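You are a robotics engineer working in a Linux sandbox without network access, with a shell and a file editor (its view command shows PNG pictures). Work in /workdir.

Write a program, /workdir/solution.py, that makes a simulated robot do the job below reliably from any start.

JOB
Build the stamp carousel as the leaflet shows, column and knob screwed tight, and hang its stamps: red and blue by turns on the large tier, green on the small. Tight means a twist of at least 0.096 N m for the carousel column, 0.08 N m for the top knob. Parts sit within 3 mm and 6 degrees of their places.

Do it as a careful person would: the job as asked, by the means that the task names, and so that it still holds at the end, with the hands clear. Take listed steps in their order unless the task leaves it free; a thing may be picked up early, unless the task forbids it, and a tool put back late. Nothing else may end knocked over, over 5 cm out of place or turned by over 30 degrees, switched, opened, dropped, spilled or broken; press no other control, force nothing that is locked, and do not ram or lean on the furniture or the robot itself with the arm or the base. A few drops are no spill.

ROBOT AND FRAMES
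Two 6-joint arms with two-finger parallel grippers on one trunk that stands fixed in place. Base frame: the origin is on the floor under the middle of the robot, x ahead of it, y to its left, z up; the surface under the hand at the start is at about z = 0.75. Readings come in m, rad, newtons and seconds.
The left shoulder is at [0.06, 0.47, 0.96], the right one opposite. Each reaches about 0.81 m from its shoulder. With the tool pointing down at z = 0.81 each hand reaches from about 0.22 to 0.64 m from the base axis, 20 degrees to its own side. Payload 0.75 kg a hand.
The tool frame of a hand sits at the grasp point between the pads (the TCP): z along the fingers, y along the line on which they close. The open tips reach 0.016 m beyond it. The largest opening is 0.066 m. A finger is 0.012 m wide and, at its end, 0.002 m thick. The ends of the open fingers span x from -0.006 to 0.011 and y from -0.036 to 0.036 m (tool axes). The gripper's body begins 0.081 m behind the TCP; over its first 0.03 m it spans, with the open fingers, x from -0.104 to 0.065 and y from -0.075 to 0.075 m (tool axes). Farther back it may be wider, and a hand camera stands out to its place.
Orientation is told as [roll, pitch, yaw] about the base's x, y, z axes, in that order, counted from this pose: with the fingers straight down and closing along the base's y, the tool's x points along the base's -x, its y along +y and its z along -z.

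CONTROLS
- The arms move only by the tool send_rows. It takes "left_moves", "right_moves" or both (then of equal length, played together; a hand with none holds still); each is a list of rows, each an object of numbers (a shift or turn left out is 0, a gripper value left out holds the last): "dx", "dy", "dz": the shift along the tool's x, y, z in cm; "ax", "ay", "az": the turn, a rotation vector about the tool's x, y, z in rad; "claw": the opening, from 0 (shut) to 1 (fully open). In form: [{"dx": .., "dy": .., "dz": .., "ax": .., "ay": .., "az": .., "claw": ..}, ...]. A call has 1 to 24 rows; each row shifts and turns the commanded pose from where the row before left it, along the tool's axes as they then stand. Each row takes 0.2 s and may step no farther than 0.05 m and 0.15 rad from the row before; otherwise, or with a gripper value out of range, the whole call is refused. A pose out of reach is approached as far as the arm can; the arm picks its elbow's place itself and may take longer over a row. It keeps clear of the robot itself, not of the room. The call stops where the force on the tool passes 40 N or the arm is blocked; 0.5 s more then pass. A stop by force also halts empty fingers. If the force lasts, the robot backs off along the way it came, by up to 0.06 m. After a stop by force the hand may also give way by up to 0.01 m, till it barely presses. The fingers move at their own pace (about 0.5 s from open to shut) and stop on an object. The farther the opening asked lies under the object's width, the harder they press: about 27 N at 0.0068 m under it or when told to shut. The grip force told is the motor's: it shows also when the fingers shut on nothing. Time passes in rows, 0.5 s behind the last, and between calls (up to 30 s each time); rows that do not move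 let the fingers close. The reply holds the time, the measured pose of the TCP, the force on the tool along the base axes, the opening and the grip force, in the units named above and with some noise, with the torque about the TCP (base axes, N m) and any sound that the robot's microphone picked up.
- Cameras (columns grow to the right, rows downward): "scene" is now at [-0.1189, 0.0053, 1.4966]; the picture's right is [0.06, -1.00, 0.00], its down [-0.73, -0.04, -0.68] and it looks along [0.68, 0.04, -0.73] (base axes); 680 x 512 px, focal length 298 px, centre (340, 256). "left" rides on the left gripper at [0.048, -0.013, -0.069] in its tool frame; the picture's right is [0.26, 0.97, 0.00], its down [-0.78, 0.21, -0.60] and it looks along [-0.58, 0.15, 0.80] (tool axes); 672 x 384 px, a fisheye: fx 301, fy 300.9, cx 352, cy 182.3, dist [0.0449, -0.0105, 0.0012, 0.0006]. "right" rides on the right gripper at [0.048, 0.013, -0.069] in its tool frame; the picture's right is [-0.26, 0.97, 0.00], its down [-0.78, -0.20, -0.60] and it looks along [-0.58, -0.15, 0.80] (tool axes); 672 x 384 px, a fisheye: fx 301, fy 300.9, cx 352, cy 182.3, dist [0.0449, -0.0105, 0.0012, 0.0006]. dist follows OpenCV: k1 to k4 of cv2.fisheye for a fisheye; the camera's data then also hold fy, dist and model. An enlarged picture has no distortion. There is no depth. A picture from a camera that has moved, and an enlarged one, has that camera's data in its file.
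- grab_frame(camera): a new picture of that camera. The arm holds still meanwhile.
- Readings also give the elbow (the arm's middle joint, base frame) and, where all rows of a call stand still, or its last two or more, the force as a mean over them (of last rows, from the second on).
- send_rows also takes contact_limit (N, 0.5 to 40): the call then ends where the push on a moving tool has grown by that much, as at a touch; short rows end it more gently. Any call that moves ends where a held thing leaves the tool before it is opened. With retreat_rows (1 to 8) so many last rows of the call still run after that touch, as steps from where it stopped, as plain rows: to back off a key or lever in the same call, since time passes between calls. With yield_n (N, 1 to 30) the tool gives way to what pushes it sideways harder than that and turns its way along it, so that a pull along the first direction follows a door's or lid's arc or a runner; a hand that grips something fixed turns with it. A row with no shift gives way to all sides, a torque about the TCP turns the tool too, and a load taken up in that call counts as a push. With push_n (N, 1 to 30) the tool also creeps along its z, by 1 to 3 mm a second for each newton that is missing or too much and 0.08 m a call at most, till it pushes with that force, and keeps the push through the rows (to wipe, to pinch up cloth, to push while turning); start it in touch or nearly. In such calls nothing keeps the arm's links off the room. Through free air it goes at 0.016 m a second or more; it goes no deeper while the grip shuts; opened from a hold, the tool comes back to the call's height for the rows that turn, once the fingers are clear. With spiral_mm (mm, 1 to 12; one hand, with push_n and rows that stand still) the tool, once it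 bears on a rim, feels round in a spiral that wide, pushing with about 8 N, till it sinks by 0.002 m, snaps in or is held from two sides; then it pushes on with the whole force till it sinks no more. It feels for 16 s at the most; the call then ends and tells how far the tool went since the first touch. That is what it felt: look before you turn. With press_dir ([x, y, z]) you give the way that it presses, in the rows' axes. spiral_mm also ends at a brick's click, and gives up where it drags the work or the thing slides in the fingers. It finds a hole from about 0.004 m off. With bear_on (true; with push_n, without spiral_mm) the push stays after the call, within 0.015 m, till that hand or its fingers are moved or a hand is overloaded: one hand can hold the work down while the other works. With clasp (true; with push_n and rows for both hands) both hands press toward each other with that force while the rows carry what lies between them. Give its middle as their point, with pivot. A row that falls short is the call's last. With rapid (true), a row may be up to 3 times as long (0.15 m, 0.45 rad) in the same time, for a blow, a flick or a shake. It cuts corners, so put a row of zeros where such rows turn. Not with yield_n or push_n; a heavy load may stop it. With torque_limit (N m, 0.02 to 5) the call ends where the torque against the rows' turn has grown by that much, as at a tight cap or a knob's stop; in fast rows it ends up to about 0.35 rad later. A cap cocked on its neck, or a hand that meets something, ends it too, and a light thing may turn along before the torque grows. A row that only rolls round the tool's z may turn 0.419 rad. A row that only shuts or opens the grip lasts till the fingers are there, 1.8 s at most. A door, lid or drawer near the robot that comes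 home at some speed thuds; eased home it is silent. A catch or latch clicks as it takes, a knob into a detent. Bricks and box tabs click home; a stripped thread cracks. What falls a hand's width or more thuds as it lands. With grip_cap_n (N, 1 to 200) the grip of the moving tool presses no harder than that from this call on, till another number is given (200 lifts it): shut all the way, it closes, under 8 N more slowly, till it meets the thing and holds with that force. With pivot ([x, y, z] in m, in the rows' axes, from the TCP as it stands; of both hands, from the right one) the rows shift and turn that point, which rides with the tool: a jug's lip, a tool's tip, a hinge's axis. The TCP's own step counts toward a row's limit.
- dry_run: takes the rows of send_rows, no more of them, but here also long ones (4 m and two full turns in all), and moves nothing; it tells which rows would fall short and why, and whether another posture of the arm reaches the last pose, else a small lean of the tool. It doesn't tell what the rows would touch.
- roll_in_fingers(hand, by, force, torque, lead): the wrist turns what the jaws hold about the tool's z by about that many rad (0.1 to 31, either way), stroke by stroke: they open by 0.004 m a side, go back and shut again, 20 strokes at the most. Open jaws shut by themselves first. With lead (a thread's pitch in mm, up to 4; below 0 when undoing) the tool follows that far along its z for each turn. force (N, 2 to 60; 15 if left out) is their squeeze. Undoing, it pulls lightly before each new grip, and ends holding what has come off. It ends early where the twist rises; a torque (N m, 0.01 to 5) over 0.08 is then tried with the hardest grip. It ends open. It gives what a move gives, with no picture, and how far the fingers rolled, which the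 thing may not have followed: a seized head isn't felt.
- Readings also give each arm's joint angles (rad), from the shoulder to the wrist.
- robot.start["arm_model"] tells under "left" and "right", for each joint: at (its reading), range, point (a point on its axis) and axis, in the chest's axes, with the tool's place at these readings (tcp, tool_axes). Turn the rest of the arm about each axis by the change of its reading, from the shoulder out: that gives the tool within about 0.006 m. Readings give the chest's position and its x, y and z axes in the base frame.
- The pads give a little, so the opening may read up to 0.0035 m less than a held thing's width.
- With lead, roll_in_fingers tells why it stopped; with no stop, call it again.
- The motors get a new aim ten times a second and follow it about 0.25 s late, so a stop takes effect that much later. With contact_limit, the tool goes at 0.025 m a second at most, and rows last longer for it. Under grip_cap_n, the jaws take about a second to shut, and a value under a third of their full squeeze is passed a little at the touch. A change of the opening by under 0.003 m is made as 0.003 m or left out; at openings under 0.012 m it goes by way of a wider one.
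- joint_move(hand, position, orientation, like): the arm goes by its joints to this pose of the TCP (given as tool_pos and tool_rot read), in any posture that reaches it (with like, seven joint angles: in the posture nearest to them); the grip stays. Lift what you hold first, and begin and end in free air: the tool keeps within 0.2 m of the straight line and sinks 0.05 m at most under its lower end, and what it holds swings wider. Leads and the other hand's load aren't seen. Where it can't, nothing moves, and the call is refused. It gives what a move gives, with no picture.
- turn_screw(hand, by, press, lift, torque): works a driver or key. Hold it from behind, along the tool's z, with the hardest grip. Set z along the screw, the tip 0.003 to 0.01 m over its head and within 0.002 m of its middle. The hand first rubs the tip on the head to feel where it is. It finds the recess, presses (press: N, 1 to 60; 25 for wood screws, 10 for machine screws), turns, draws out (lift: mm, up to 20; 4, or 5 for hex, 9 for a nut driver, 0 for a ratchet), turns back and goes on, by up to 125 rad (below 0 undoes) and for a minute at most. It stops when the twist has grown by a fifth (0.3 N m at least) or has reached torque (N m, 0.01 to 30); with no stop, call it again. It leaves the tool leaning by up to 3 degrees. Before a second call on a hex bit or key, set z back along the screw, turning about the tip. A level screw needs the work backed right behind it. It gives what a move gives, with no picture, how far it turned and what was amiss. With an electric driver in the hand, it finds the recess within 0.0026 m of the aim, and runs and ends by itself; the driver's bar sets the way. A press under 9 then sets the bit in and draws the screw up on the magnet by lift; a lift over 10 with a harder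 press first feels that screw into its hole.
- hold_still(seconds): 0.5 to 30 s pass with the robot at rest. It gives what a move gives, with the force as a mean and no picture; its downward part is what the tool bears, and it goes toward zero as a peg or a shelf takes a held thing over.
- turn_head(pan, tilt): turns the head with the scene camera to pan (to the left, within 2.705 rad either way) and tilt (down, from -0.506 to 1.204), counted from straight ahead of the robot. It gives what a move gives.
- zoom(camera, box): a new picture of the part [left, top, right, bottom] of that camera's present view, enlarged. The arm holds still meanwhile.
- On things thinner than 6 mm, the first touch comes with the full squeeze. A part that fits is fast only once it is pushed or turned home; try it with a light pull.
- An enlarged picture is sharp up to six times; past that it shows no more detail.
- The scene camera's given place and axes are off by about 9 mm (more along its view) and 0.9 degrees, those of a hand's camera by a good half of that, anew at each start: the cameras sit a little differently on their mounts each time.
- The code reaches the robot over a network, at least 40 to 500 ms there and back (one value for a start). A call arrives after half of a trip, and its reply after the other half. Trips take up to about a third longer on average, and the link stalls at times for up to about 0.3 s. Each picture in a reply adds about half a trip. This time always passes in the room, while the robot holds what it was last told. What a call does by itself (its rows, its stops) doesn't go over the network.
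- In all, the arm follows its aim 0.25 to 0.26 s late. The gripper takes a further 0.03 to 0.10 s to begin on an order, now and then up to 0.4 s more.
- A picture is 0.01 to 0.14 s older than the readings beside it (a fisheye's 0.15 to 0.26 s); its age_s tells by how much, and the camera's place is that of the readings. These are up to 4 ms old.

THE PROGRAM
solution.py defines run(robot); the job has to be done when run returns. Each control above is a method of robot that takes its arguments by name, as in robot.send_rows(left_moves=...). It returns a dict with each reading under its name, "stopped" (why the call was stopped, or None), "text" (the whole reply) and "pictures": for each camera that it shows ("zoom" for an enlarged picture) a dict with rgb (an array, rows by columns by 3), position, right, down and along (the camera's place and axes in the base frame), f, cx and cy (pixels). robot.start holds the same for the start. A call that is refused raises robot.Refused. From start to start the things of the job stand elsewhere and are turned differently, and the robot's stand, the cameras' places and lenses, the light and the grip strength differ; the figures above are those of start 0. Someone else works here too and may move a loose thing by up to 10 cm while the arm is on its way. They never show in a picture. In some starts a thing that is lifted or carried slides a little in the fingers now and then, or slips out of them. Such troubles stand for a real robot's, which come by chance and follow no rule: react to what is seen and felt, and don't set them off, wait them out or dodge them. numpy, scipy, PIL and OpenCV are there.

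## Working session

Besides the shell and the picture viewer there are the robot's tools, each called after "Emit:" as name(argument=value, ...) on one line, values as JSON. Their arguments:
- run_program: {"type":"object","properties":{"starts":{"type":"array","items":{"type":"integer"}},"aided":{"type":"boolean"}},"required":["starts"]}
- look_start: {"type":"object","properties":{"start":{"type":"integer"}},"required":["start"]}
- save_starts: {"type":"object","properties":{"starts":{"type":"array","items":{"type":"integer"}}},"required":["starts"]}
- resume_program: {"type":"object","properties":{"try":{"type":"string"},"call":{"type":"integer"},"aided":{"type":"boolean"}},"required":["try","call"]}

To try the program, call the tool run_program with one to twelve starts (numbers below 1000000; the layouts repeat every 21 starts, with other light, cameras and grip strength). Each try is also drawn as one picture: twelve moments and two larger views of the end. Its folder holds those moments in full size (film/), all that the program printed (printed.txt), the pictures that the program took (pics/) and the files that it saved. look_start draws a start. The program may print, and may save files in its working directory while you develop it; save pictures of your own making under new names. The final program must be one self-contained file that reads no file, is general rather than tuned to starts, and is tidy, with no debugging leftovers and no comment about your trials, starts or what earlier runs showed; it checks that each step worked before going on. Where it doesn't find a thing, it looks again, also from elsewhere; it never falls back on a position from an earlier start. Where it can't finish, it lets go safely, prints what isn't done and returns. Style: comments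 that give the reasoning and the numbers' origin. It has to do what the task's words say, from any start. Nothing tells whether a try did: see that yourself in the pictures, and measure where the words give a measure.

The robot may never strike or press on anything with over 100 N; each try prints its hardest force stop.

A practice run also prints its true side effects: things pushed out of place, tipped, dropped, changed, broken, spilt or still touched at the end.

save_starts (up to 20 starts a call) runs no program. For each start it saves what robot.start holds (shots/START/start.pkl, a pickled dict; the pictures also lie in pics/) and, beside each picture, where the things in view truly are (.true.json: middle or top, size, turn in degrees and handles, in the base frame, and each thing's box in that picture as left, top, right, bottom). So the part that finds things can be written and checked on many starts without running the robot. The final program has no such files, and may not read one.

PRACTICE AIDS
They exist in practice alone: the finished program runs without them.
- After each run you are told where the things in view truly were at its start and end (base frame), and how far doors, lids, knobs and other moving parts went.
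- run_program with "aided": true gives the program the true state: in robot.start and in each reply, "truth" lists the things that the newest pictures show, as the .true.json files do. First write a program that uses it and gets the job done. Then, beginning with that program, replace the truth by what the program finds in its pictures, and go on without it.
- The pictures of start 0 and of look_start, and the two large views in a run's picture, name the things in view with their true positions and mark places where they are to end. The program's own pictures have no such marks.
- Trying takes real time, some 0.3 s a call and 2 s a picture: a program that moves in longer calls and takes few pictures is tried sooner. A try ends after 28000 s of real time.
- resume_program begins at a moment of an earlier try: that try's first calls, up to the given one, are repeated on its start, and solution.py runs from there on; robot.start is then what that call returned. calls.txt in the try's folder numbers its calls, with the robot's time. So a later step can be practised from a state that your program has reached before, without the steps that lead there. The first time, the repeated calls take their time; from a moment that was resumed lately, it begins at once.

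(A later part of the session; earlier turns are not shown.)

```bash
cd /workdir && cat src/p9_job.py src/p9b_stamps.py
```

```text
# --------------------------------------------------------------------------------------
# The carousel's stack. Heights are over the board, from the parts' own sizes.
# --------------------------------------------------------------------------------------
BOSS, STUD_TIP = 27 * MM, 35 * MM
SHOULDER, ROD_TIP = BOSS + 140.6 * MM, BOSS + COLUMN.height
# The leaflet's steps 2 to 8: each part and the height of its foot.
STACK = [("column", BOSS), ("bush", 60 * MM), ("large tier", 70 * MM), ("sleeve", 89 * MM),
         ("small tier", 139 * MM), ("bush", 156 * MM), ("knob", SHOULDER)]
HOVER = 22 * MM         # a part comes in this high over a tip, in case it has slid on the way
ENTRY = 3 * MM          # a part goes this far over a threaded tip before the thread catches
PITCH = 1.25 * MM       # of an M8 thread, as the rod is 8 mm thick


class Builder(Hands):
    def __init__(self, robot):
        super().__init__(robot)
        self.stand = np.eye(4)                  # the pose of the carousel's base

    def on_axis(self, *heights):
        return lifted(self.stand, *heights)

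    def fit_in(self, part, T):
        self.loose.remove(part)
        self.fitted.append(part)
        part.pose = T

    def move_stand(self, T):
        for part in self.fitted:
            part.pose = T @ inv(self.stand) @ part.pose
        self.stand = T

    def sight_stand(self, view, held=None):
        """Refits where the base stands, by the round pieces on it. Measured in the same picture
        as a held part, the camera's own error drops out; but that part hides much, so the fit
        then stays near what was known."""
        rounds, screens = [BASE], [] if held is None else [held.solid]
        for part in self.fitted:
            for piece in part.kind.shape.pieces:
                if isinstance(piece, Lathe) and part.kind.shape is not STAMP:
                    rounds.append(Placed(piece, inv(self.stand) @ part.pose))
                else:
                    screens.append(piece.solid.at(part.pose))
        stack, view.screens[1:] = Shape(*rounds), [Rods.join(screens)]
        freedom = spread([MM * EX, MM * EY, 0.4 * MM * EZ])
        if held is None:
            fit = locate(stack, self.stand, view, freedom * [2.5, 2.5, 1], self.stand[:3, 3])
        else:
            fit = align(stack, self.stand, [view], freedom, 2 * MM)
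        show("stack", view, stack, fit)  # dev
        note("stack", now=fit.pose, score=fit.score, seen=fit.seen)  # dev
        if fit.score > 0.5 and fit.seen > 0.1:
            self.move_stand(pose(t=fit.pose[:3, 3] * [1, 1, 0]))

    # ---- putting a part over the stud or the rod

    def descents(self, hold, tip, seat):
        """Runs of tool poses, one for each way of facing the stand, from hovering to the seat."""
        return self.on_axis(*np.linspace(tip + HOVER, seat, 4)) @ SPINS[:, None] @ inv(hold)

    def line_up(self, arm, part, tip, start):
        """Brings a held part 4 mm over a tip, from the tool pose start, and tells its pose."""
        self.carry(arm, part, start)
        for height in (10 * MM, 4 * MM):
            view = self.close_up(arm)
            self.find_held(arm, part, view)
            self.sight_stand(view, part)
            goal = nearest_spin(part.pose, self.on_axis(tip + height)[0])
            arm.move(goal @ inv(part.hold))
            arm.trim()
        arm.settle(goal @ inv(part.hold), aside=0.7 * MM)
        return goal

    @staticmethod
    def sink(arm, tool, depth):
        """Lowers the tool from a pose by 4 mm at a time. Where it stays behind, the part has
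        caught on a rim. It then bears on it with a few newtons, and is drawn to and fro across
        the middle, each time another way and farther, till it drops."""
        for drop in np.linspace(0, depth, int(depth / (4 * MM)) + 2)[1:]:
            T = shifted(tool, -drop * EZ)
            arm.move(T)
            for reach in np.array([1.5, 2.5, 3.5, 4.5, 0]) * MM:
                note("sink", drop=drop, miss=arm.miss(T), radius=reach)  # dev
                if arm.miss(T)[2] > -3 * MM:
                    break
                if not reach:
                    raise Trouble("the part doesn't go on")
                star = [shifted(T, side * reach * heading(a + 500 * reach))
                        for a in np.arange(3) * 2 * np.pi / 3 for side in (1, -1)]
                arm.follow((arm.model.angles(np.array([T, *star, T])), SLOW / 5))

    def thread(self, kind, seat):
        """Puts a bush, a tier or the sleeve over the rod and lowers it to its seat."""
        def descent(arm, hold):
            # It is let go 2 mm early, for the fingertips stand out below a bush.
            runs = self.descents(hold, ROD_TIP, seat + 2 * MM)
            others = self.obstacles(*self.fitted[1:][-1:], *[p for p in self.loose if p.kind is kind])
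            cost, k = self.best_run(arm, runs, kind.width + LOOSE_GRIP, others)
            return cost, runs[k]

        plan = self.prepare(kind, lambda arm, hold: descent(arm, hold)[0])
        arm, part = plan.arm, plan.part
        self.pick(plan)
        over = self.line_up(arm, part, ROD_TIP, descent(arm, plan.hold)[1][0])
        top = over @ inv(part.hold)
        self.sink(arm, top, over[2, 3] - SHOULDER + 8 * MM)
        arm.move(shifted(top, (seat + 2 * MM - over[2, 3]) * EZ))
        where(arm, part, "lowered")  # dev
        self.let_go(arm, part)
        self.fit_in(part, nearest_spin(part.pose, self.on_axis(seat)[0]))
        self.withdraw(arm)
        self.check_seated(part, self.close_up(arm))

    def check_seated(self, part, view):
        self.sight_stand(view)
        shape = part.kind.shape
        fit = locate(shape, part.pose, self.screened(view, part),
                     spread([0.5 * MM * EX, 0.5 * MM * EY, 2 * MM * EZ], [0.1 * EZ] * (shape.period > 0)),
                     part.middle)
        show("seated " + part.kind.name, view, shape, fit)  # dev
        note("resting", name=part.kind.name, was=part.pose, now=fit.pose, score=fit.score, seen=fit.seen)  # dev
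        part.pose = nearest_spin(fit.pose, part.pose)

    # ---- screwing

    def stroke(self, arm, hold, tip, seat, gap, obstacles):
        """The longest clockwise turn about the stand, up to half a turn, that an arm can make
        with this hold: its cost, the tool's poses where it begins, and its angle."""
        runs = self.descents(hold, tip, seat)
        strains = self.strain(arm, runs)
        q = arm.model.angles(runs[:, -1])
        for k in np.flatnonzero(strains < np.inf):
            if self.clearance(arm, q[k, None], gap, obstacles)[0] < 2 * MM:
                strains[k] = np.inf
        best = np.inf, None, 0
        for first in np.flatnonzero(strains < np.inf):
            for steps in range(1, 13):
                k = first - steps
                if strains[k] == np.inf or np.abs(q[k] - q[k + 1]).max() > 0.7:
                    break
                cost = 3 / (steps * SPIN) + strains[np.arange(k, first + 1)].max()
                best = min(best, (cost, runs[first], steps * SPIN), key=lambda found: found[0])
        return best

    def sweep(self, arm, start, first, last, pace=FAST):
        """Turns the tool clockwise about the stand between two angles from the pose start, and
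        tells the torque about the stand that the arm then reads against that turn."""
        angles = np.linspace(first, last, int(abs(last - first) / 0.05) + 2)
        poses = np.array([moved(start, -angle * TURN_Z, self.stand[:3, 3]) for angle in angles])
        reply = arm.follow((arm.model.angles(poses), pace), keep_pushing=last > first)
        lever = arm.tool[:3, 3] - self.stand[:3, 3]
        return (reply[arm.name + "_ft_torque"] + np.cross(lever, reply[arm.name + "_force"]))[2]

    def screw(self, kind, tip, seat):
        """Sets the column or the knob on its thread and turns it down."""
        def stroke(arm, hold):
            others = self.obstacles(*[p for p in self.loose if p.kind is kind])
            return self.stroke(arm, hold, tip, seat, kind.width + LOOSE_GRIP, others)

        plan = self.prepare(kind, lambda arm, hold: stroke(arm, hold)[0])
        arm, part = plan.arm, plan.part
        self.pick(plan)
        _, run, angle = stroke(arm, plan.hold)
        over = self.line_up(arm, part, tip, run[0])
        top = over @ inv(part.hold)
        depth = over[2, 3] - tip + ENTRY + 1.5 * MM
        self.sink(arm, top, depth)
        self.sweep(arm, shifted(top, -depth * EZ), 0, angle)
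        where(arm, part, "first stroke")  # dev
        down = arm.tool
        arm.move(shifted(down, 4 * MM * EZ))
        where(arm, part, "pulled")  # dev
        arm.move(down)
        self.let_go(arm, part)
        self.fit_in(part, nearest_spin(part.pose, self.on_axis(tip - ENTRY)[0]))
        turned = angle
        while turned < (tip - ENTRY - seat) / PITCH * 2 * np.pi + (1.5 if kind.name == "column" else 15):
            height = max(seat, tip - ENTRY - PITCH * turned / (2 * np.pi))
            part.pose[2, 3] = height
            self.sight_stand(self.close_up(arm))
            start = nearest_spin(run[-1] @ plan.hold, self.on_axis(height)[0]) @ inv(plan.hold)
            self.sweep(arm, start, angle, 0)
            arm.settle(start)
            arm.grip(0)
            torque = self.sweep(arm, start, 0, angle)
            note("say", text=f"stroke {turned:.1f} torque {torque:.2f} gap {arm.gap * 1e3:.1f} miss {(arm.miss(moved(start, -angle * TURN_Z, self.stand[:3, 3])) * 1e3).round(1)}")  # dev
            arm.grip(kind.width + LOOSE_GRIP)
            turned += angle
        part.pose = nearest_spin(part.pose, self.on_axis(seat)[0])
        if kind.shape is COLUMN:
            self.tighten(arm, part)
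        else:
            self.withdraw(arm)

    def sight_hexagon(self, arm, column):
        view = self.close_up(arm)
        self.sight_stand(view)
        fit = locate(COLUMN, column.pose, self.screened(view, column),
                     spread([0.5 * MM * EX, 0.5 * MM * EY, MM * EZ], [0.22 * EZ]), column.middle)
        show("hexagon", view, COLUMN, fit)  # dev
        note("resting", name="column", was=column.pose, now=fit.pose, score=fit.score, seen=fit.seen)  # dev
        column.pose = nearest_spin(fit.pose, column.pose)

    def tighten(self, arm, column):
        """The fingers slip on the rod at 0.04 N m, so the last of it is done on the hexagon. The
        tool leans so far that the hand stays clear of the rod."""
        ticks, gap = np.arange(10) * 0.065, 0.038
        for _ in range(8):
            self.sight_hexagon(arm, column)
            self.withdraw(arm)
            grips = [column.pose @ spin @ inv(hold_with(lean, 22 * MM))
                     for spin in SPINS[2::4] for lean in (0.74, 0.88)]
            runs = np.array([[T @ pose(t=-0.04 * EZ)]
                             + [moved(T, -angle * TURN_Z, self.stand[:3, 3]) for angle in ticks[::3]]
                             for T in grips])
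            for arm in sorted(self.arms, key=lambda arm: arm is not self.busy):
                cost, k = self.best_run(arm, runs, gap, self.obstacles())
                if cost < np.inf:
                    break
            else:
                raise Trouble("neither hand gets at the column's hexagon")
            self.use(arm)
            self.travel(arm, runs[k, 0], self.obstacles(), gap=gap)
            before = column.pose
            self.sight_hexagon(arm, column)
            turned = wrap(bearing(column.pose[:3, 0]) - bearing(before[:3, 0]), COLUMN.period)
            start = moved(runs[k, 1], np.r_[(column.pose - before)[:3, 3], turned * EZ], before[:3, 3])
            arm.move(start)
            arm.trim()
            # With the fingers open, what the arm reads is its own friction.
            idle = [self.sweep(arm, start, a, b, SLOW) for a, b in zip(ticks[::3], ticks[3::3])]
            self.sweep(arm, start, ticks[-1], 0)
            arm.settle(start)
            arm.grip(0)
            twists = []
            for a, b in zip(ticks, ticks[1:]):
                twists.append(self.sweep(arm, start, a, b, SLOW) - np.mean(idle))
                if len(twists) > 1 and min(twists[-2:]) > 0.17:
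                    break
            note("say", text=f"hex gap {arm.gap * 1e3:.1f} idle {np.round(idle, 2)} twists {np.round(twists, 2)}")  # dev
            arm.grip(gap)
            arm.move(arm.tool @ pose(t=-0.04 * EZ))
            if min(twists[-2:]) > 0.17:
                return self.sight_hexagon(arm, column)
        raise Trouble("the column doesn't come tight")


# --------------------------------------------------------------------------------------
# The stamps. One hangs by its head in a fork; the tiers spin, which brings each fork to hand.
# --------------------------------------------------------------------------------------
FORK_RADIUS = {"large tier": 70 * MM, "small tier": 44 * MM}
HANG = (3 - 47.9) * MM      # a hung stamp's foot over its tier's: the plate, less foot and neck
# The way into a fork, outward and upward from the seat: from 18 mm before its tips, over the
# lips on them, to the slot's end, and down to 2 mm over the plate.
WAY_IN = np.array([(35, 0, 9), (-0.5, 0, 9), (-0.5, 0, 2)]) * MM


def fork_at(tier, angle):
    """The pose of a stamp in a fork at this angle on the tier; its x points outward."""
    return tier.pose @ pose(turn(angle * EZ)) @ pose(t=(FORK_RADIUS[tier.kind.name], 0, HANG))


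class Job(Builder):
    def tier(self, name):
        return next(part for part in self.fitted if part.kind.name == name)

    @staticmethod
    def move_tier(tier, T):
        tier.pose = T
        for k, stamp in tier.stamps.items():
            stamp.pose = fork_at(tier, k * tier.kind.shape.period)

    def sight_tier(self, tier, view, doubt):
        """Refits how a tier is turned, to within that many rad, and tells its pose as seen."""
        inward = inv(tier.pose)
        laden = Shape(tier.kind.shape, *[Placed(STAMP, inward @ stamp.pose)
                                         for stamp in tier.stamps.values()])
        fit = locate(laden, tier.pose, self.screened(view, tier, *tier.stamps.values()),
                     spread([1.5 * MM * EX, 1.5 * MM * EY, 1 * MM * EZ], [doubt / 2.5 * EZ]),
                     tier.pose[:3, 3])
        show(tier.kind.name, view, laden, fit)  # dev
        note("resting", name=tier.kind.name, was=tier.pose, now=fit.pose, score=fit.score, seen=fit.seen)  # dev
        if fit.score < 0.4:
            raise Trouble(f"the {tier.kind.name} isn't to be seen")
        self.move_tier(tier, pose(fit.pose[:3, :3], tier.pose[:3, 3]))
        return fit.pose

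    def sight_tiers(self):
        view = self.scene(apply(self.stand, box_points((-0.095, -0.095, 0.02), (0.095, 0.095, 0.14), 1)))
        view.screens = [Rods([])]
        for name in FORK_RADIUS:
            tier = self.tier(name)
            self.sight_tier(tier, view, tier.kind.shape.period / 2)

    def pushes(self, arm, tier, angle):
        """Runs of tool poses that turn a tier by an angle: the shut fingers dip between two forks,
        outside the stamps' heads, and push one of them along."""
        period = tier.kind.shape.period
        radius = FORK_RADIUS[tier.kind.name] + 10 * MM
        touch = 17 * MM / radius                # half a fork and half the fingers
        facing = bearing(self.stand[:3, 3] - apply(self.base, arm.chain.shoulder))
        runs = []
        for fork in bearing(tier.pose[:3, 0]) + np.arange(0, 2 * np.pi - 0.1, period):
            first = fork - np.sign(angle) * min(period / 2, touch + 0.2)
            last = fork - np.sign(angle) * touch + angle
            back = last - np.sign(angle) * 0.08
            angles = np.r_[first, np.linspace(first, last, 7), back, back]
            heights = np.r_[0.03, [-0.003] * 8, 0.03]
            for lean in (0.35, 0.6, 0.8):
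                for follows in (1, 0.5):
                    yaws = facing + follows * np.unwrap(wrap(angles + np.pi - facing))
                    runs.append([pose(tool_axes(yaw, lean), tier.pose[:3, 3] + radius * heading(a) + z * EZ)
                                 @ pose(t=-PAD) for a, z, yaw in zip(angles, heights, yaws)])
        return np.array(runs)

    def turn_tier(self, tier, angle):
        """Turns a tier by this angle, or by as much of it as one push does."""
        obstacles = self.obstacles(tier, *tier.stamps.values())
        for share in (1, 0.7, 0.45, 0.25):
            by = share * np.clip(angle, -2.4, 2.4)
            for arm in sorted(self.arms, key=lambda arm: arm is not self.busy):
                runs = self.pushes(arm, tier, by)
                cost, k = self.best_run(arm, runs, 0, obstacles)
                if cost < 2:
                    self.use(arm)
                    run = runs[k]
                    self.travel(arm, run[0], self.obstacles(), gap=0)
                    arc = arm.model.angles(np.array([blend(a, b, s) for a, b in zip(run[1:7], run[2:8])
                                                     for s in (0, 0.5)] + [run[7]]))
                    arm.follow((arm.line(arm.tool, run[1]), SLOW), (arc, SLOW / 2),
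                               (arm.line(run[7], run[8]), SLOW), (arm.line(run[8], run[9]), SLOW))
                    self.move_tier(tier, tier.pose @ pose(turn(by * EZ)))
                    note("say", text=f"pushed {tier.kind.name} by {by:.2f} of {angle:.2f} with {arm.name} cost {cost:.2f}")  # dev
                    return self.sight_tiers()
        raise Trouble(f"neither hand can turn the {tier.kind.name}")

    def entry(self, arm, hold, tier, angle):
        """The cost of hanging a stamp in a fork at this angle, and the tool's poses on the way."""
        fork = fork_at(tier, angle)
        runs = shifted(fork, WAY_IN @ fork[:3, :3].T) @ SPINS[:, None] @ inv(hold)
        stamps = [part for part in self.loose if part.kind.shape is STAMP]
        cost, k = self.best_run(arm, runs, 21.2 * MM + LOOSE_GRIP,
                                self.obstacles(tier, *tier.stamps.values(), *stamps))
        return cost, runs[k]

    def hang(self, kind, tier, forks):
        """Hangs a stamp in one of these forks."""
        period = tier.kind.shape.period

        def facing(arm):
            return bearing(apply(inv(tier.pose) @ self.base, arm.chain.shoulder))

        plan = self.prepare(kind, lambda arm, hold: self.entry(arm, hold, tier, facing(arm))[0])
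        arm, stamp = plan.arm, plan.part
        for _ in range(6):
            fork = min(forks, key=lambda k: abs(wrap(k * period - facing(arm))))
            aside = wrap(facing(arm) - fork * period)
            cost, run = self.entry(arm, plan.hold, tier, fork * period)
            note("say", text=f"fork {fork} aside {aside:.2f} cost {cost:.2f}")  # dev
            if abs(aside) < 1.1 and cost < self.entry(arm, plan.hold, tier, facing(arm))[0] + 0.6:
                break
            self.turn_tier(tier, aside)
        else:
            raise Trouble(f"the {tier.kind.name} doesn't turn")
        self.pick(plan)
        self.carry(arm, stamp, run[0])
        view = self.close_up(arm)
        self.find_held(arm, stamp, view)
        seen = self.sight_tier(tier, view, 0.2)
        seat = seen @ inv(tier.pose) @ fork_at(tier, fork * period)
        way = [nearest_spin(stamp.pose, T) @ inv(stamp.hold)
               for T in shifted(seat, WAY_IN @ seat[:3, :3].T)]
        arm.move(way[0])
        arm.settle(way[0])
        arm.move(way[1], pace=SLOW / 2)
        if norm(arm.miss(way[1])) > 1.2 * MM:
            arm.move(way[1])
        arm.move(way[2])
        where(arm, stamp, f"in fork, miss {(arm.miss(way[2]) * 1e3).round(1)}")  # dev
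        self.let_go(arm, stamp)
        arm.move(arm.tool @ pose(t=-0.035 * EZ))
        self.fit_in(stamp, fork_at(tier, fork * period))
        tier.stamps[fork] = stamp
        view = self.close_up(arm)
        seen = self.sight_tier(tier, view, 0.2)
        fit = locate(STAMP, seen @ inv(tier.pose) @ stamp.pose, self.screened(view, stamp),
                     spread([2 * MM * EX, 2 * MM * EY, 1 * MM * EZ], [0.04 * EX, 0.04 * EY]),
                     apply(stamp.pose, 0.048 * EZ))
        show("hung", view, STAMP, fit)  # dev
        note("resting", name=kind.name, was=seen @ inv(tier.pose) @ stamp.pose, now=fit.pose, score=fit.score, seen=fit.seen)  # dev

    def next_stamp(self):
        """The leaflet's steps 9 to 11: the kind to hang next, its tier and the forks it may take."""
        large, small = self.tier("large tier"), self.tier("small tier")
        if len(large.stamps) == 8:
            return KINDS["green stamp"], small, [k for k in range(4) if k not in small.stamps]
        kind = KINDS["red stamp" if len(large.stamps) < 4 else "blue stamp"]
        return kind, large, [k for k in range(8) if all(
            k != j and ((k - j) % 2 == 0) == (stamp.kind is kind) for j, stamp in large.stamps.items())]

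    def green_offset(self):
        """The least turn of the small tier that brings the greens in line with the reds."""
        red = next(part for part in self.fitted if part.kind.name == "red stamp")
        return wrap(bearing(red.pose[:3, 0]) - bearing(self.tier("small tier").pose[:3, 0]), np.pi / 2)

    def step(self):
        """Does the leaflet's next step, and tells whether there was one."""
        done = len(self.fitted)
        if done < len(STACK):
            kind, seat = KINDS[STACK[done][0]], STACK[done][1]
            if kind.name == "large tier":
                for part in self.loose:
                    if part.kind.shape.radius < 0.02:
                        self.make_room(part)
            if kind.shape in (COLUMN, KNOB):
                self.screw(kind, STUD_TIP if kind.shape is COLUMN else ROD_TIP, seat)
            else:
                self.thread(kind, seat)
            peek(self, 0.02, 0.19, 0.07)  # dev
        elif done < len(STACK) + 12:
            if done == len(STACK):
                self.sight_tiers()
            self.hang(*self.next_stamp())
        elif abs(self.green_offset()) > 0.05:
            self.turn_tier(self.tier("small tier"), self.green_offset())
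        else:
            return False
        return True
```

```bash
cd /workdir && cat src/z_dev.py dev/common.py dev/x9.py dev/stop.py dev/r.py build.py dev/ed.py; ls dev runs
```

```text
# ---- development hooks (left out of the final program)
import pickle, time, traceback, os
LOG = []; COUNT = dict(call=0, pic=0, t=0.0, show=0); T0 = time.time()
def note(tag, **kw):
    LOG.append(dict(tag=tag, call=COUNT['call'], pic=COUNT['pic'], t=COUNT['t'], real=time.time() - T0, **pickle.loads(pickle.dumps(kw))))
def show(tag, view, shape, fit, size=360):
    P, uv, _ = view.trace(shape, fit.pose, 3); uv = uv[view.sees(P)]
    note('fit', what=tag, pose=fit.pose, score=fit.score, seen=fit.seen, camera=view.camera, n=COUNT['show'])
    if not len(uv): uv = np.array([[0, 0], view.size])
    c = (uv.min(0) + uv.max(0)) / 2; s = size / ((uv.max(0) - uv.min(0)).max() * 1.25 + 20)
    M = np.array([[s, 0, size / 2 - s * c[0]], [0, s, size / 2 - s * c[1]]])
    im = cv2.warpAffine((255 * (view.rgb[:, :, ::-1] / 255.) ** 0.7).astype(np.uint8), M, (size, size), flags=cv2.INTER_CUBIC)
    for p in uv @ M[:, :2].T + M[:, 2]: cv2.circle(im, (int(round(p[0])), int(round(p[1]))), 1, (255, 0, 255), -1)
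    cv2.putText(im, f"{COUNT['show']} c{COUNT['call']} {tag} {fit.score:.2f} {fit.seen:.2f}", (3, 14), 0, 0.45, (0, 255, 255))
    SHOWN.append(cv2.imencode('.jpg', im, [1, 85])[1]); COUNT['show'] += 1
SHOWN = []
class Logged:
    def __init__(s, robot): s._r = robot; s.start = robot.start; s.Refused = robot.Refused
    def __getattr__(s, name):
        def call(**kw):
            r = getattr(s._r, name)(**kw); COUNT['call'] += 1; COUNT['pic'] += len(r.get('pictures') or {}); COUNT['t'] = r.get('t', COUNT['t'])
            note('call', name=name, kw=kw, reply={k: (v if k != 'pictures' else {c: {a: b for a, b in p.items() if a != 'rgb'} for c, p in v.items()}) for k, v in r.items()})
            return r
        return call
def logged(main):
    def run(robot):
        proxy = Logged(robot)
        try: main(proxy)
        except Exception: tb = traceback.format_exc(); note('crash', text=tb); print(tb.strip().split('\n')[-1], [x.split(', in ')[1] for x in tb.split('\n') if ', in ' in x][2:])
        finally:
            start = {k: (v if k != 'pictures' else {c: {a: b for a, b in p.items() if a != 'rgb'} for c, p in v.items()}) for k, v in proxy.start.items()}
            pickle.dump(dict(log=LOG, shown=SHOWN, start=start), open('log.pkl', 'wb'))
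    return run
def checkpoint(b, label):
    parts = lambda ps: [(p.kind.name, p.pose, p.score, p.hold, {k: b.fitted.index(s) for k, s in p.stamps.items()}) for p in ps]
    note('state', label=label, state=dict(base=b.base, stand=b.stand, loose=parts(b.loose), fitted=parts(b.fitted), busy=b.busy and b.busy.name,
         arms=[dict(aim=a.aim, errors=a.model.errors, sightings=a.model.sightings, tips=a.model.tips_seen, reply={k: v for k, v in a.reply.items() if k != 'pictures'}) for a in b.arms]))
def restore(robot, blob, cls):
    import base64, zlib
    d = pickle.loads(zlib.decompress(base64.b64decode(blob))) if isinstance(blob, str) else blob
    start, s = d['start'], d['state']
    for c, p in start['pictures'].items(): p['rgb'] = np.zeros((512, 680, 3) if c == 'scene' else (384, 672, 3), np.uint8)
    robot.start = start
    b = cls(robot); b.base, b.stand = s['base'], s['stand']
    def parts(ps):
        out = []
        for n, T, sc, h, *_ in ps: out.append(Part(KINDS[n], T, sc)); out[-1].hold = h
        for p, x in zip(out, ps): p.stamps = {k: out[i] for k, i in (x[4] if len(x) > 4 else {}).items()}
        return out
    b.loose, b.fitted = parts(s['loose']), parts(s['fitted'])
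    for a, x in zip(b.arms, s['arms']):
        a.aim, a.model.errors, a.model.sightings, a.model.tips_seen, a.model.base = x['aim'], x['errors'], x['sightings'], x['tips'], b.base
        a.take(x['reply'])
        if a.name == s['busy']: b.busy = a
    return b
def peek(b, z0=0.0, z1=0.2, r=0.05):
    v = b.scene(box_points((-r, -r, z0), (r, r, z1), 1)); im = v.rgb[:, :, ::-1].copy()
    cv2.putText(im, f"{COUNT['show']} c{COUNT['call']}", (3, 14), 0, 0.45, (0, 255, 255))
    SHOWN.append(cv2.imencode('.jpg', cv2.resize(im, (478, 360), interpolation=cv2.INTER_AREA)[:, 59:419], [1, 85])[1]); note('fit', what='peek', score=0, seen=0, n=COUNT['show']); COUNT['show'] += 1
ALL={'large tier':1,'small tier':1,'column':1,'red stamp':4,'blue stamp':4,'green stamp':4,'knob':1,'bush':2,'sleeve':1}
def begin(robot, arms=(1,0)):
    if STATE: return restore(robot,STATE,Job)
    b=Job(robot)
    for arm in b.arms[::-1]: arm.anchor(b.parking(arm))
    b.loose=b.survey(b.find_board(),ALL)
    for k in arms: b.calibrate(b.arms[k])
    checkpoint(b,'calibrated')
    return b
def named(b,n): return [p for p in b.loose if p.kind.name==n][0]
def where(arm,part,tag):
    P=arm.tool@part.hold; r=arm.reply
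    note('where',what=tag,p=P[:3,3]*1000,axis=P[:3,2],f=r[arm.name+'_force'],tq=r[arm.name+'_ft_torque'],gap=arm.gap,q=arm.q,text=r['text'],stopped=r['stopped'])
def run(robot):
    b=begin(robot)
    while len(b.fitted)<STOP and b.step(): checkpoint(b,f'step{len(b.fitted)}')
STOP=30
"""r.py RUN [first last]: summary of a run's log + montage of shown fits in /tmp/a.png"""
exec(open('/workdir/dev/lib.py').read())
L=load(sys.argv[1]); c0=int(sys.argv[2]) if len(sys.argv)>2 else 0; c1=int(sys.argv[3]) if len(sys.argv)>3 else 10**6
np.set_printoptions(precision=1,suppress=True,linewidth=220)
idx=[]
for l in L['log']:
    if not c0<=l['call']<=c1: continue
    if l['tag']=='sink' and l['radius']<.002 and l['miss'][2]>-.003 and 'V' not in os.environ: continue
    t=l['tag']; h=f"c{l['call']} t{l['t']:.0f}"
    if t=='fit' and l['what'] not in('board','fingers'): idx.append(l['n'])
    if t in('resting','held'):
        k=KINDS[l['name'].replace(' SLID','')]; g=k.grip*EZ
        print(h,t,l['name'],f"{l['score']:.2f} {l['seen']:.2f}",'grip',apply(l['now'],g)*1e3,'d',(apply(l['now'],g)-apply(l['was'],g))*1e3,'rot',np.degrees(twist_between(l['was'],l['now'])[3:]))
    elif t=='stack': print(h,t,f"{l['score']:.2f} {l['seen']:.2f}",l['now'][:3,3]*1e3)
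    elif t=='gripped': print(h,t,l['name'],f"gap {l['gap']*1e3:.1f}",'miss',l['miss']*1e3)
    elif t=='where': print(h,l['what'],l['p'],'tilt',np.degrees(l['axis'][:2]),'f',np.array(l['f']),'tq',l['tq'],f"gap {l['gap']*1e3:.1f}",l['stopped'] or '',' | '.join(x for x in l['text'].split('\n') if not x.startswith(('t:','left_','right_','chest','head pan','left joints','right joints'))))
    elif t=='sink': print(h,f"sink {l['drop']*1e3:.0f} r{l['radius']*1e3:.1f}",l['miss']*1e3)
    elif t=='plan': print(h,'plan',l['name'],l['arm'],f"{l['cost']:.1f}",'' if l['hold'] is None else f"lean {np.degrees(np.arctan2(-l['hold'][0,2],-l['hold'][2,2])):.0f}")
    elif t=='state': print(h,'STATE',l['label'])
    elif t=='crash': print(h,l['text'][-90:].strip())
    elif t=='say': print(h,l['text'])
idx=idx[-24:]
if idx: shown(L,idx,cols=min(4,len(idx)) if len(idx)<=12 else 6,scale=1 if len(idx)<=12 else 0.75)
"""build.py [experiment.py] [run:label] | final"""
import sys,glob,re,pickle,base64,zlib
src=''.join(open(f).read() for f in sorted(glob.glob('/workdir/src/p*.py')))
if sys.argv[1:]==['final']: src=''.join(l for l in src.splitlines(True) if not l.rstrip().endswith('# dev'))
else:
    src+=open('/workdir/src/z_dev.py').read()+'\nSTATE = None\n'
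    for f in sys.argv[1:]:
        if ':' in f:
            d,label=f.split(':'); L=pickle.load(open(f'/workdir/runs/{d}/log.pkl','rb'))
            s=[l for l in L['log'] if l['tag']=='state' and l['label']==label][-1]; print('resume',d,'call',s['call'])
            src+='\nSTATE = %r\n'%base64.b64encode(zlib.compress(pickle.dumps(dict(start=L['start'],state=s['state'])))).decode()
        else: src+='\n'+open(f).read()
    src+='\nrun = logged(run)\n'
open('/workdir/solution.py','w').write(src); compile(src,'solution.py','exec')
def sub(f,a,b):
    f='/workdir/src/'+f if '/' not in f else f
    s=open(f).read(); assert s.count(a)==1,(f,s.count(a),a); open(f,'w').write(s.replace(a,b))
def between(f,a,b,new):
    """replace from the start of a up to the start of b (b=None: to the end)"""
    f='/workdir/src/'+f if '/' not in f else f
    s=open(f).read(); assert s.count(a)==1,(f,s.count(a),a); i=s.index(a); j=len(s) if b is None else s.index(b,i+1)
    open(f,'w').write(s[:i]+new+s[j:])
dev:
common.py
dry.py
ds.py
ed.py
fake.py
kin0.py
lay0.pkl
lay12.pkl
lay14.pkl
lay16.pkl
lay19.pkl
lay2.pkl
lay3.pkl
lay5.pkl
lay7.pkl
lay9.pkl
lib.py
m_board.py
m_board2.py
m_board3.py
m_finger.py
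m_kin.py
m_kin2.py
m_parts.py
m_parts2.py
m_tier.py
m_tier2.py
m_tier3.py
mk_layouts.py
plan_all.py
r.py
stop.py
t_survey.py
top.py
v0.py
x1.py
x2.py
x3.py
x4.py
x5.py
x6.py
x7.py
x8.py
x9.py
x_base.py

runs:
002_start1
003_start0
004_start0
005_start0
005_start12
005_start14
005_start16
005_start19
005_start2
005_start3
005_start5
005_start7
005_start9
006_start0
006_start13
007_start0
007_start1
008_start0
008_start1
009_start13
009_start2
009_start7
010_start0
010_start1
011_start1
012_start1
013_start1
014_start1
015_start1
015_start5
015_start7
016_start1
016_start5
016_start7
```

```bash
cd /workdir && python3 dev/r.py 016_start7 60 | cut -c1-220
```

```text
c60 t176 sink 9 r1.5 [-0.2  0.6 -3. ]
c61 t179 sink 9 r2.5 [-0.1  0.4 -3. ]
c63 t187 first stroke [ 1.7 -0.2 33.6] tilt [-0.5  0.1] f [ 2.4 -3.   0.5] tq [0.1, 0.05, -0.04] gap 7.3  
c64 t189 pulled [ 1.5  0.6 37.6] tilt [-0.5  0.1] f [-0.7  1.  -1.8] tq [-0.06, -0.08, -0.02] gap 7.3  
c67 t192 stack 0.57 0.68 [0.3 0.  0.4]
c77 t220 stroke 3.1 torque -0.02 gap 0.0 miss [ 0.   1.  -1.6]
c79 t221 stack 0.57 0.65 [0.3 0.2 0.1]
c86 t243 stroke 6.3 torque -0.01 gap 0.0 miss [-0.4  0.6 -0.2]
c88 t245 stack 0.57 0.65 [0.3 0.2 0.3]
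c95 t267 stroke 9.4 torque -0.02 gap 0.0 miss [ 0.5  0.4 -0.6]
c97 t269 stack 0.57 0.65 [0.3 0.1 0.2]
c104 t291 stroke 12.6 torque -0.02 gap 0.0 miss [ 0.3 -0.5 -0.2]
c106 t293 stack 0.57 0.64 [0.3 0.3 0.1]
c111 t311 stroke 15.7 torque -0.01 gap 0.0 miss [ 0.5 -0.4  0.2]
c113 t313 stack 0.58 0.64 [0.4 0.1 0.2]
c119 t333 stroke 18.8 torque -0.00 gap 0.0 miss [ 1.2 -0.1  1.2]
c121 t335 stack 0.57 0.64 [ 0.3  0.  -0. ]
c126 t354 stroke 22.0 torque -0.02 gap 0.0 miss [0.9 0.1 0.9]
c128 t355 stack 0.59 0.64 [ 0.3 -0.   0. ]
c133 t374 stroke 25.1 torque 0.03 gap 0.0 miss [-0.4  0.2 -0.2]
c135 t376 stack 0.57 0.64 [0.4 0.4 0. ]
c135 t376 resting column 0.11 0.99 grip [  0.6   0.4 100.5] d [ 0.2  0.  -1.5] rot [ -0.   -0.  -20.4]
c139 t392 stack 0.44 0.59 [ 0.6  1.3 -0.1]
c139 t392 resting column 0.24 0.96 grip [  0.7   0.2 100.8] d [ 0.3 -0.2 -1.2] rot [ 0.   0.  16.5]
c154 t427 hex gap 0.0 idle [0.1  0.11 0.16] twists [-0.04 -0.04  0.    0.02 -0.04 -0.03  0.01  0.01 -0.03]
c157 t431 stack 0.48 0.57 [0.8 0.9 0.1]
c157 t431 resting column 0.21 0.96 grip [  0.6   0.1 102.2] d [ 0.2 -0.3  0.2] rot [0.  0.  1.8]
c160 t445 stack 0.50 0.60 [-0.2  0.2  0.1]
c160 t445 resting column 0.23 0.97 grip [  0.1   0.5 101.6] d [-0.3  0.  -0.4] rot [ -0.   -0.  -27.1]
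c175 t481 hex gap 0.0 idle [0.06 0.08 0.08] twists [ 0.06  0.01  0.02  0.03  0.04 -0.    0.01  0.02 -0.03]
c178 t486 stack 0.40 0.59 [-1.8 -0.7 -0.3]
c178 t486 resting column 0.15 0.96 grip [  0.3   0.2 103.7] d [-0.1 -0.2  1.7] rot [ -0.   -0.  -13.8]
c182 t497 stack 0.46 0.60 [0.1 0.1 0.2]
c182 t497 resting column 0.20 0.93 grip [  0.5   0.3 104.1] d [ 0.1 -0.1  2.1] rot [ 0.   0.  21.5]
c200 t538 hex gap 0.0 idle [0.13 0.07 0.06] twists [ 0.05 -0.02 -0.01 -0.05 -0.03  0.02 -0.01 -0.04 -0.02]
c203 t542 stack 0.48 0.58 [ 0.  -0.3  0.1]
c203 t542 resting column 0.20 0.92 grip [  0.6   0.3 104.1] d [ 0.2 -0.1  2.1] rot [ -0.   -0.  -11.8]
c206 t557 stack 0.48 0.59 [ 0.8  1.  -0.1]
c206 t557 resting column 0.22 0.96 grip [  0.4   0.5 102.8] d [-0.   0.1  0.8] rot [ 0.   0.  20.8]
c222 t594 hex gap 0.0 idle [0.12 0.16 0.11] twists [-0.03 -0.06 -0.06 -0.02 -0.03 -0.03 -0.05 -0.04 -0.04]
c225 t598 stack 0.42 0.59 [ 0.9  0.6 -0.1]
c225 t598 resting column 0.18 0.95 grip [  0.4   0.7 103.8] d [-0.   0.3  1.8] rot [0.  0.  6.6]
c228 t611 stack 0.50 0.60 [-0.2  0.1  0. ]
c228 t611 resting column 0.23 0.95 grip [ -0.4   0.2 102.9] d [-0.2  0.1  0.9] rot [ -0.   -0.  -28.5]
c244 t649 hex gap 0.0 idle [0.14 0.06 0.08] twists [ 0.01 -0.   -0.02 -0.03 -0.04  0.01 -0.03 -0.02 -0.07]
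c247 t653 stack 0.37 0.60 [-1.6 -0.5 -0.4]
c247 t653 resting column 0.14 0.96 grip [ -0.1   0.2 103.5] d [0.1 0.1 1.5] rot [0.  0.  9.8]
c252 t679 stack 0.46 0.59 [ 1.   1.1 -0.2]
c252 t679 resting column 0.22 0.96 grip [ -0.5   0.5 102.4] d [-0.3  0.4  0.4] rot [-0.  -0.  -3.1]
c268 t714 hex gap 0.0 idle [0.06 0.11 0.14] twists [ 0.01 -0.01  0.02 -0.01  0.   -0.01 -0.    0.04 -0.01]
c271 t718 stack 0.46 0.58 [ 1.1  0.3 -0.2]
c271 t718 resting column 0.21 0.97 grip [ -0.3   0.9 101.8] d [-0.1  0.7 -0.2] rot [-0.  -0.  -0.5]
c273 t722 stack 0.45 0.58 [ 0.8  1.2 -0.2]
c273 t722 resting column 0.17 0.96 grip [ -0.1   0.  103.3] d [ 0.1 -0.1  1.3] rot [ 0.   0.  25.3]
c289 t760 hex gap 0.0 idle [0.07 0.13 0.02] twists [-0.02  0.01  0.01  0.02  0.06  0.04 -0.03  0.06  0.06]
c292 t764 stack 0.49 0.57 [ 1.   1.  -0.2]
c292 t764 resting column 0.20 0.95 grip [ -0.2   0.1 103.2] d [-0.  -0.   1.2] rot [0.  0.  4.7]
c295 t779 stack 0.48 0.60 [-0.4 -0.1  0.1]
c295 t779 resting column 0.22 0.94 grip [ -0.1   0.1 104.3] d [ 0.1 -0.   2.3] rot [ -0.   -0.  -27.8]
c310 t816 hex gap 0.0 idle [0.11 0.08 0.08] twists [-0.03 -0.02 -0.01  0.02 -0.04 -0.02  0.   -0.04 -0.01]
c312 t820 rouble("the column doesn't come tight")
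<run_path>.Trouble: the column doesn't come tight
```

View /tmp/a.png

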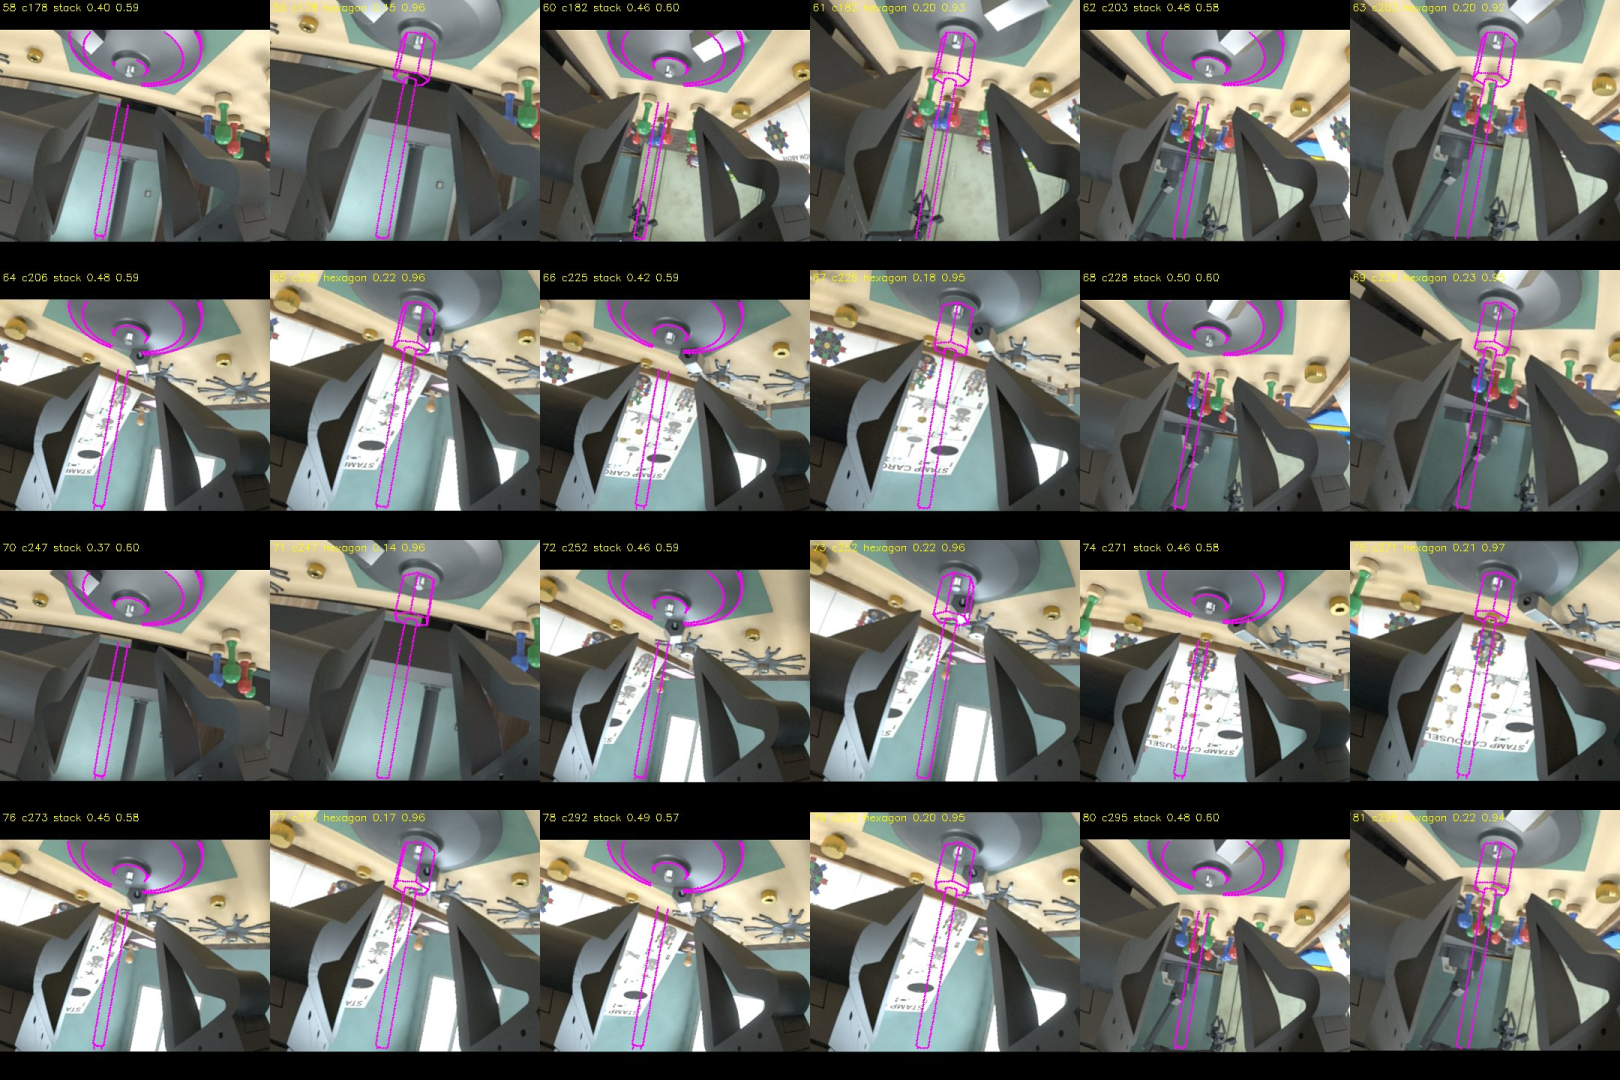

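```bash
cd /workdir && V=1 python3 dev/r.py 016_start7 30 68 | cut -c1-220; echo; V=1 python3 dev/r.py 016_start1 30 80 | cut -c1-220; echo;  V=1 python3 dev/r.py 016_start5 30 80 | cut -c1-220; python3 dev/r.py 016_start7 30 68 >/dev/null
```

```text
c46 t142 STATE calibrated
c46 t142 plan column left 1.7 lean -0
c48 t147 resting column 0.68 1.00 grip [110.5 312.1  75. ] d [-0.3 -0.8 -0. ] rot [ 0.   0.  -0.1]
c50 t154 gripped column gap 7.3 miss [-0.1  0.3  0.4]
c52 t156 held column 0.53 0.79 grip [ 1.1  0.7 10.8] d [-0.5  0.7  0.3] rot [-0.4  0.4 -0.7]
c54 t162 held column 0.59 0.76 grip [ 1.3  0.7 10.5] d [ 0.2 -0.  -0.3] rot [ 0.1 -0.1 -0.3]
c54 t162 stack 0.69 0.55 [-0.5 -0.5  0.3]
c56 t166 held column 0.62 0.79 grip [ 1.4  0.7 10.6] d [0.1 0.  0.1] rot [-0.2 -0.2  0.5]
c56 t166 stack 0.69 0.53 [-0.5 -0.6  0.2]
c58 t172 sink 3 r1.5 [-0.6 -0.1 -0.5]
c59 t174 sink 6 r1.5 [ 0.5 -0.2 -0.6]
c60 t176 sink 9 r1.5 [-0.2  0.6 -3. ]
c61 t179 sink 9 r2.5 [-0.1  0.4 -3. ]
c63 t187 first stroke [ 1.7 -0.2 33.6] tilt [-0.5  0.1] f [ 2.4 -3.   0.5] tq [0.1, 0.05, -0.04] gap 7.3  
c64 t189 pulled [ 1.5  0.6 37.6] tilt [-0.5  0.1] f [-0.7  1.  -1.8] tq [-0.06, -0.08, -0.02] gap 7.3  
c67 t192 stack 0.57 0.68 [0.3 0.  0.4]

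c47 t123 STATE calibrated
c47 t123 plan column left 1.8 lean -0
c49 t128 resting column 0.80 1.00 grip [110.3 312.   75. ] d [-0.1 -0.5 -0. ] rot [ 0.   0.  -1.3]
c54 t137 gripped column gap 7.2 miss [-0.2 -0.2  0.1]
c56 t139 held column 0.87 0.71 grip [ 1.8  0.  10.7] d [ 0.1  0.  -0.2] rot [ 0.4  0.  -1.6]
c58 t145 held column 0.80 0.72 grip [ 1.8 -0.  10.5] d [ 0.  -0.1 -0.3] rot [0.1 0.2 0.6]
c58 t145 stack 0.71 0.51 [1.2 1.1 0.4]
c60 t148 held column 0.80 0.71 grip [ 1.7 -0.  10.6] d [-0.   0.   0.2] rot [-0.  -0.   0.2]
c60 t148 stack 0.70 0.51 [ 0.3 -0.1  0.2]
c66 t158 sink 3 r1.5 [ 0.3 -0.6 -0.5]
c67 t160 sink 6 r1.5 [-0.4  0.1 -1.8]
c68 t161 sink 9 r1.5 [-0.4 -0.5 -0.4]
c70 t168 first stroke [ 0.8  0.5 30.8] tilt [-0.2  0.2] f [ 3.9 -3.3 -3.5] tq [-0.09, -0.13, 0.01] gap 7.2  
c71 t170 pulled [-2.4  4.4 31.3] tilt [ 0.3 -0.6] f [-0.2 -0.2 -2.4] tq [0.13, 0.01, 0.02] gap 7.2  
c74 t172 stack 0.79 0.58 [-3.6  3.4  0.3]

c46 t123 STATE calibrated
c46 t123 plan column left 2.5 lean 20
c48 t128 resting column 0.74 0.56 grip [112.3 307.8  75. ] d [ 1.6 -4.5  0. ] rot [ 0.   0.  -6.8]
c53 t138 gripped column gap 7.0 miss [ 0.1  0.1 -0.1]
c55 t140 held column SLID 0.73 0.92 grip [ 6.2  0.7 14.4] d [4.6 0.7 3.3] rot [-1.4 -0.6 -3.2]
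c57 t146 held column SLID 0.82 0.89 grip [ 5.7  0.5 10.2] d [-0.5 -0.2 -4.2] rot [ 0.4  1.4 -0.2]
c57 t146 stack 0.77 0.26 [-0.2  0.1  0. ]
c59 t150 held column 0.86 0.89 grip [ 5.6  0.5 10. ] d [-0.1 -0.  -0.2] rot [0.3 0.1 0.5]
c59 t150 stack 0.64 0.30 [1.5 0.5 0.4]
c65 t161 sink 3 r1.5 [ 0.3  0.9 -0.5]
c66 t162 sink 6 r1.5 [ 0.   0.2 -0.2]
c67 t164 sink 9 r1.5 [ 0.3 -0.3 -0.4]
c68 t169 first stroke [ 1.1  0.1 30.3] tilt [-0.1 -0.3] f [-3.7  2.3 -1.5] tq [0.09, -0.09, 0.04] gap 7.2  
c69 t170 pulled [ 2.3  4.5 30.7] tilt [-0.4 -1.3] f [ 0.   1.  -9.7] tq [-0.06, 0.1, -0.04] gap 7.2  
c72 t173 stack 0.83 0.46 [ 1.2  3.5 -0.4]
c76 t186 stroke 2.4 torque 0.07 gap 7.2 miss [-1.1 -1.6  1. ]
c78 t189 stack 0.82 0.50 [ 1.4  3.8 -0.2]
```

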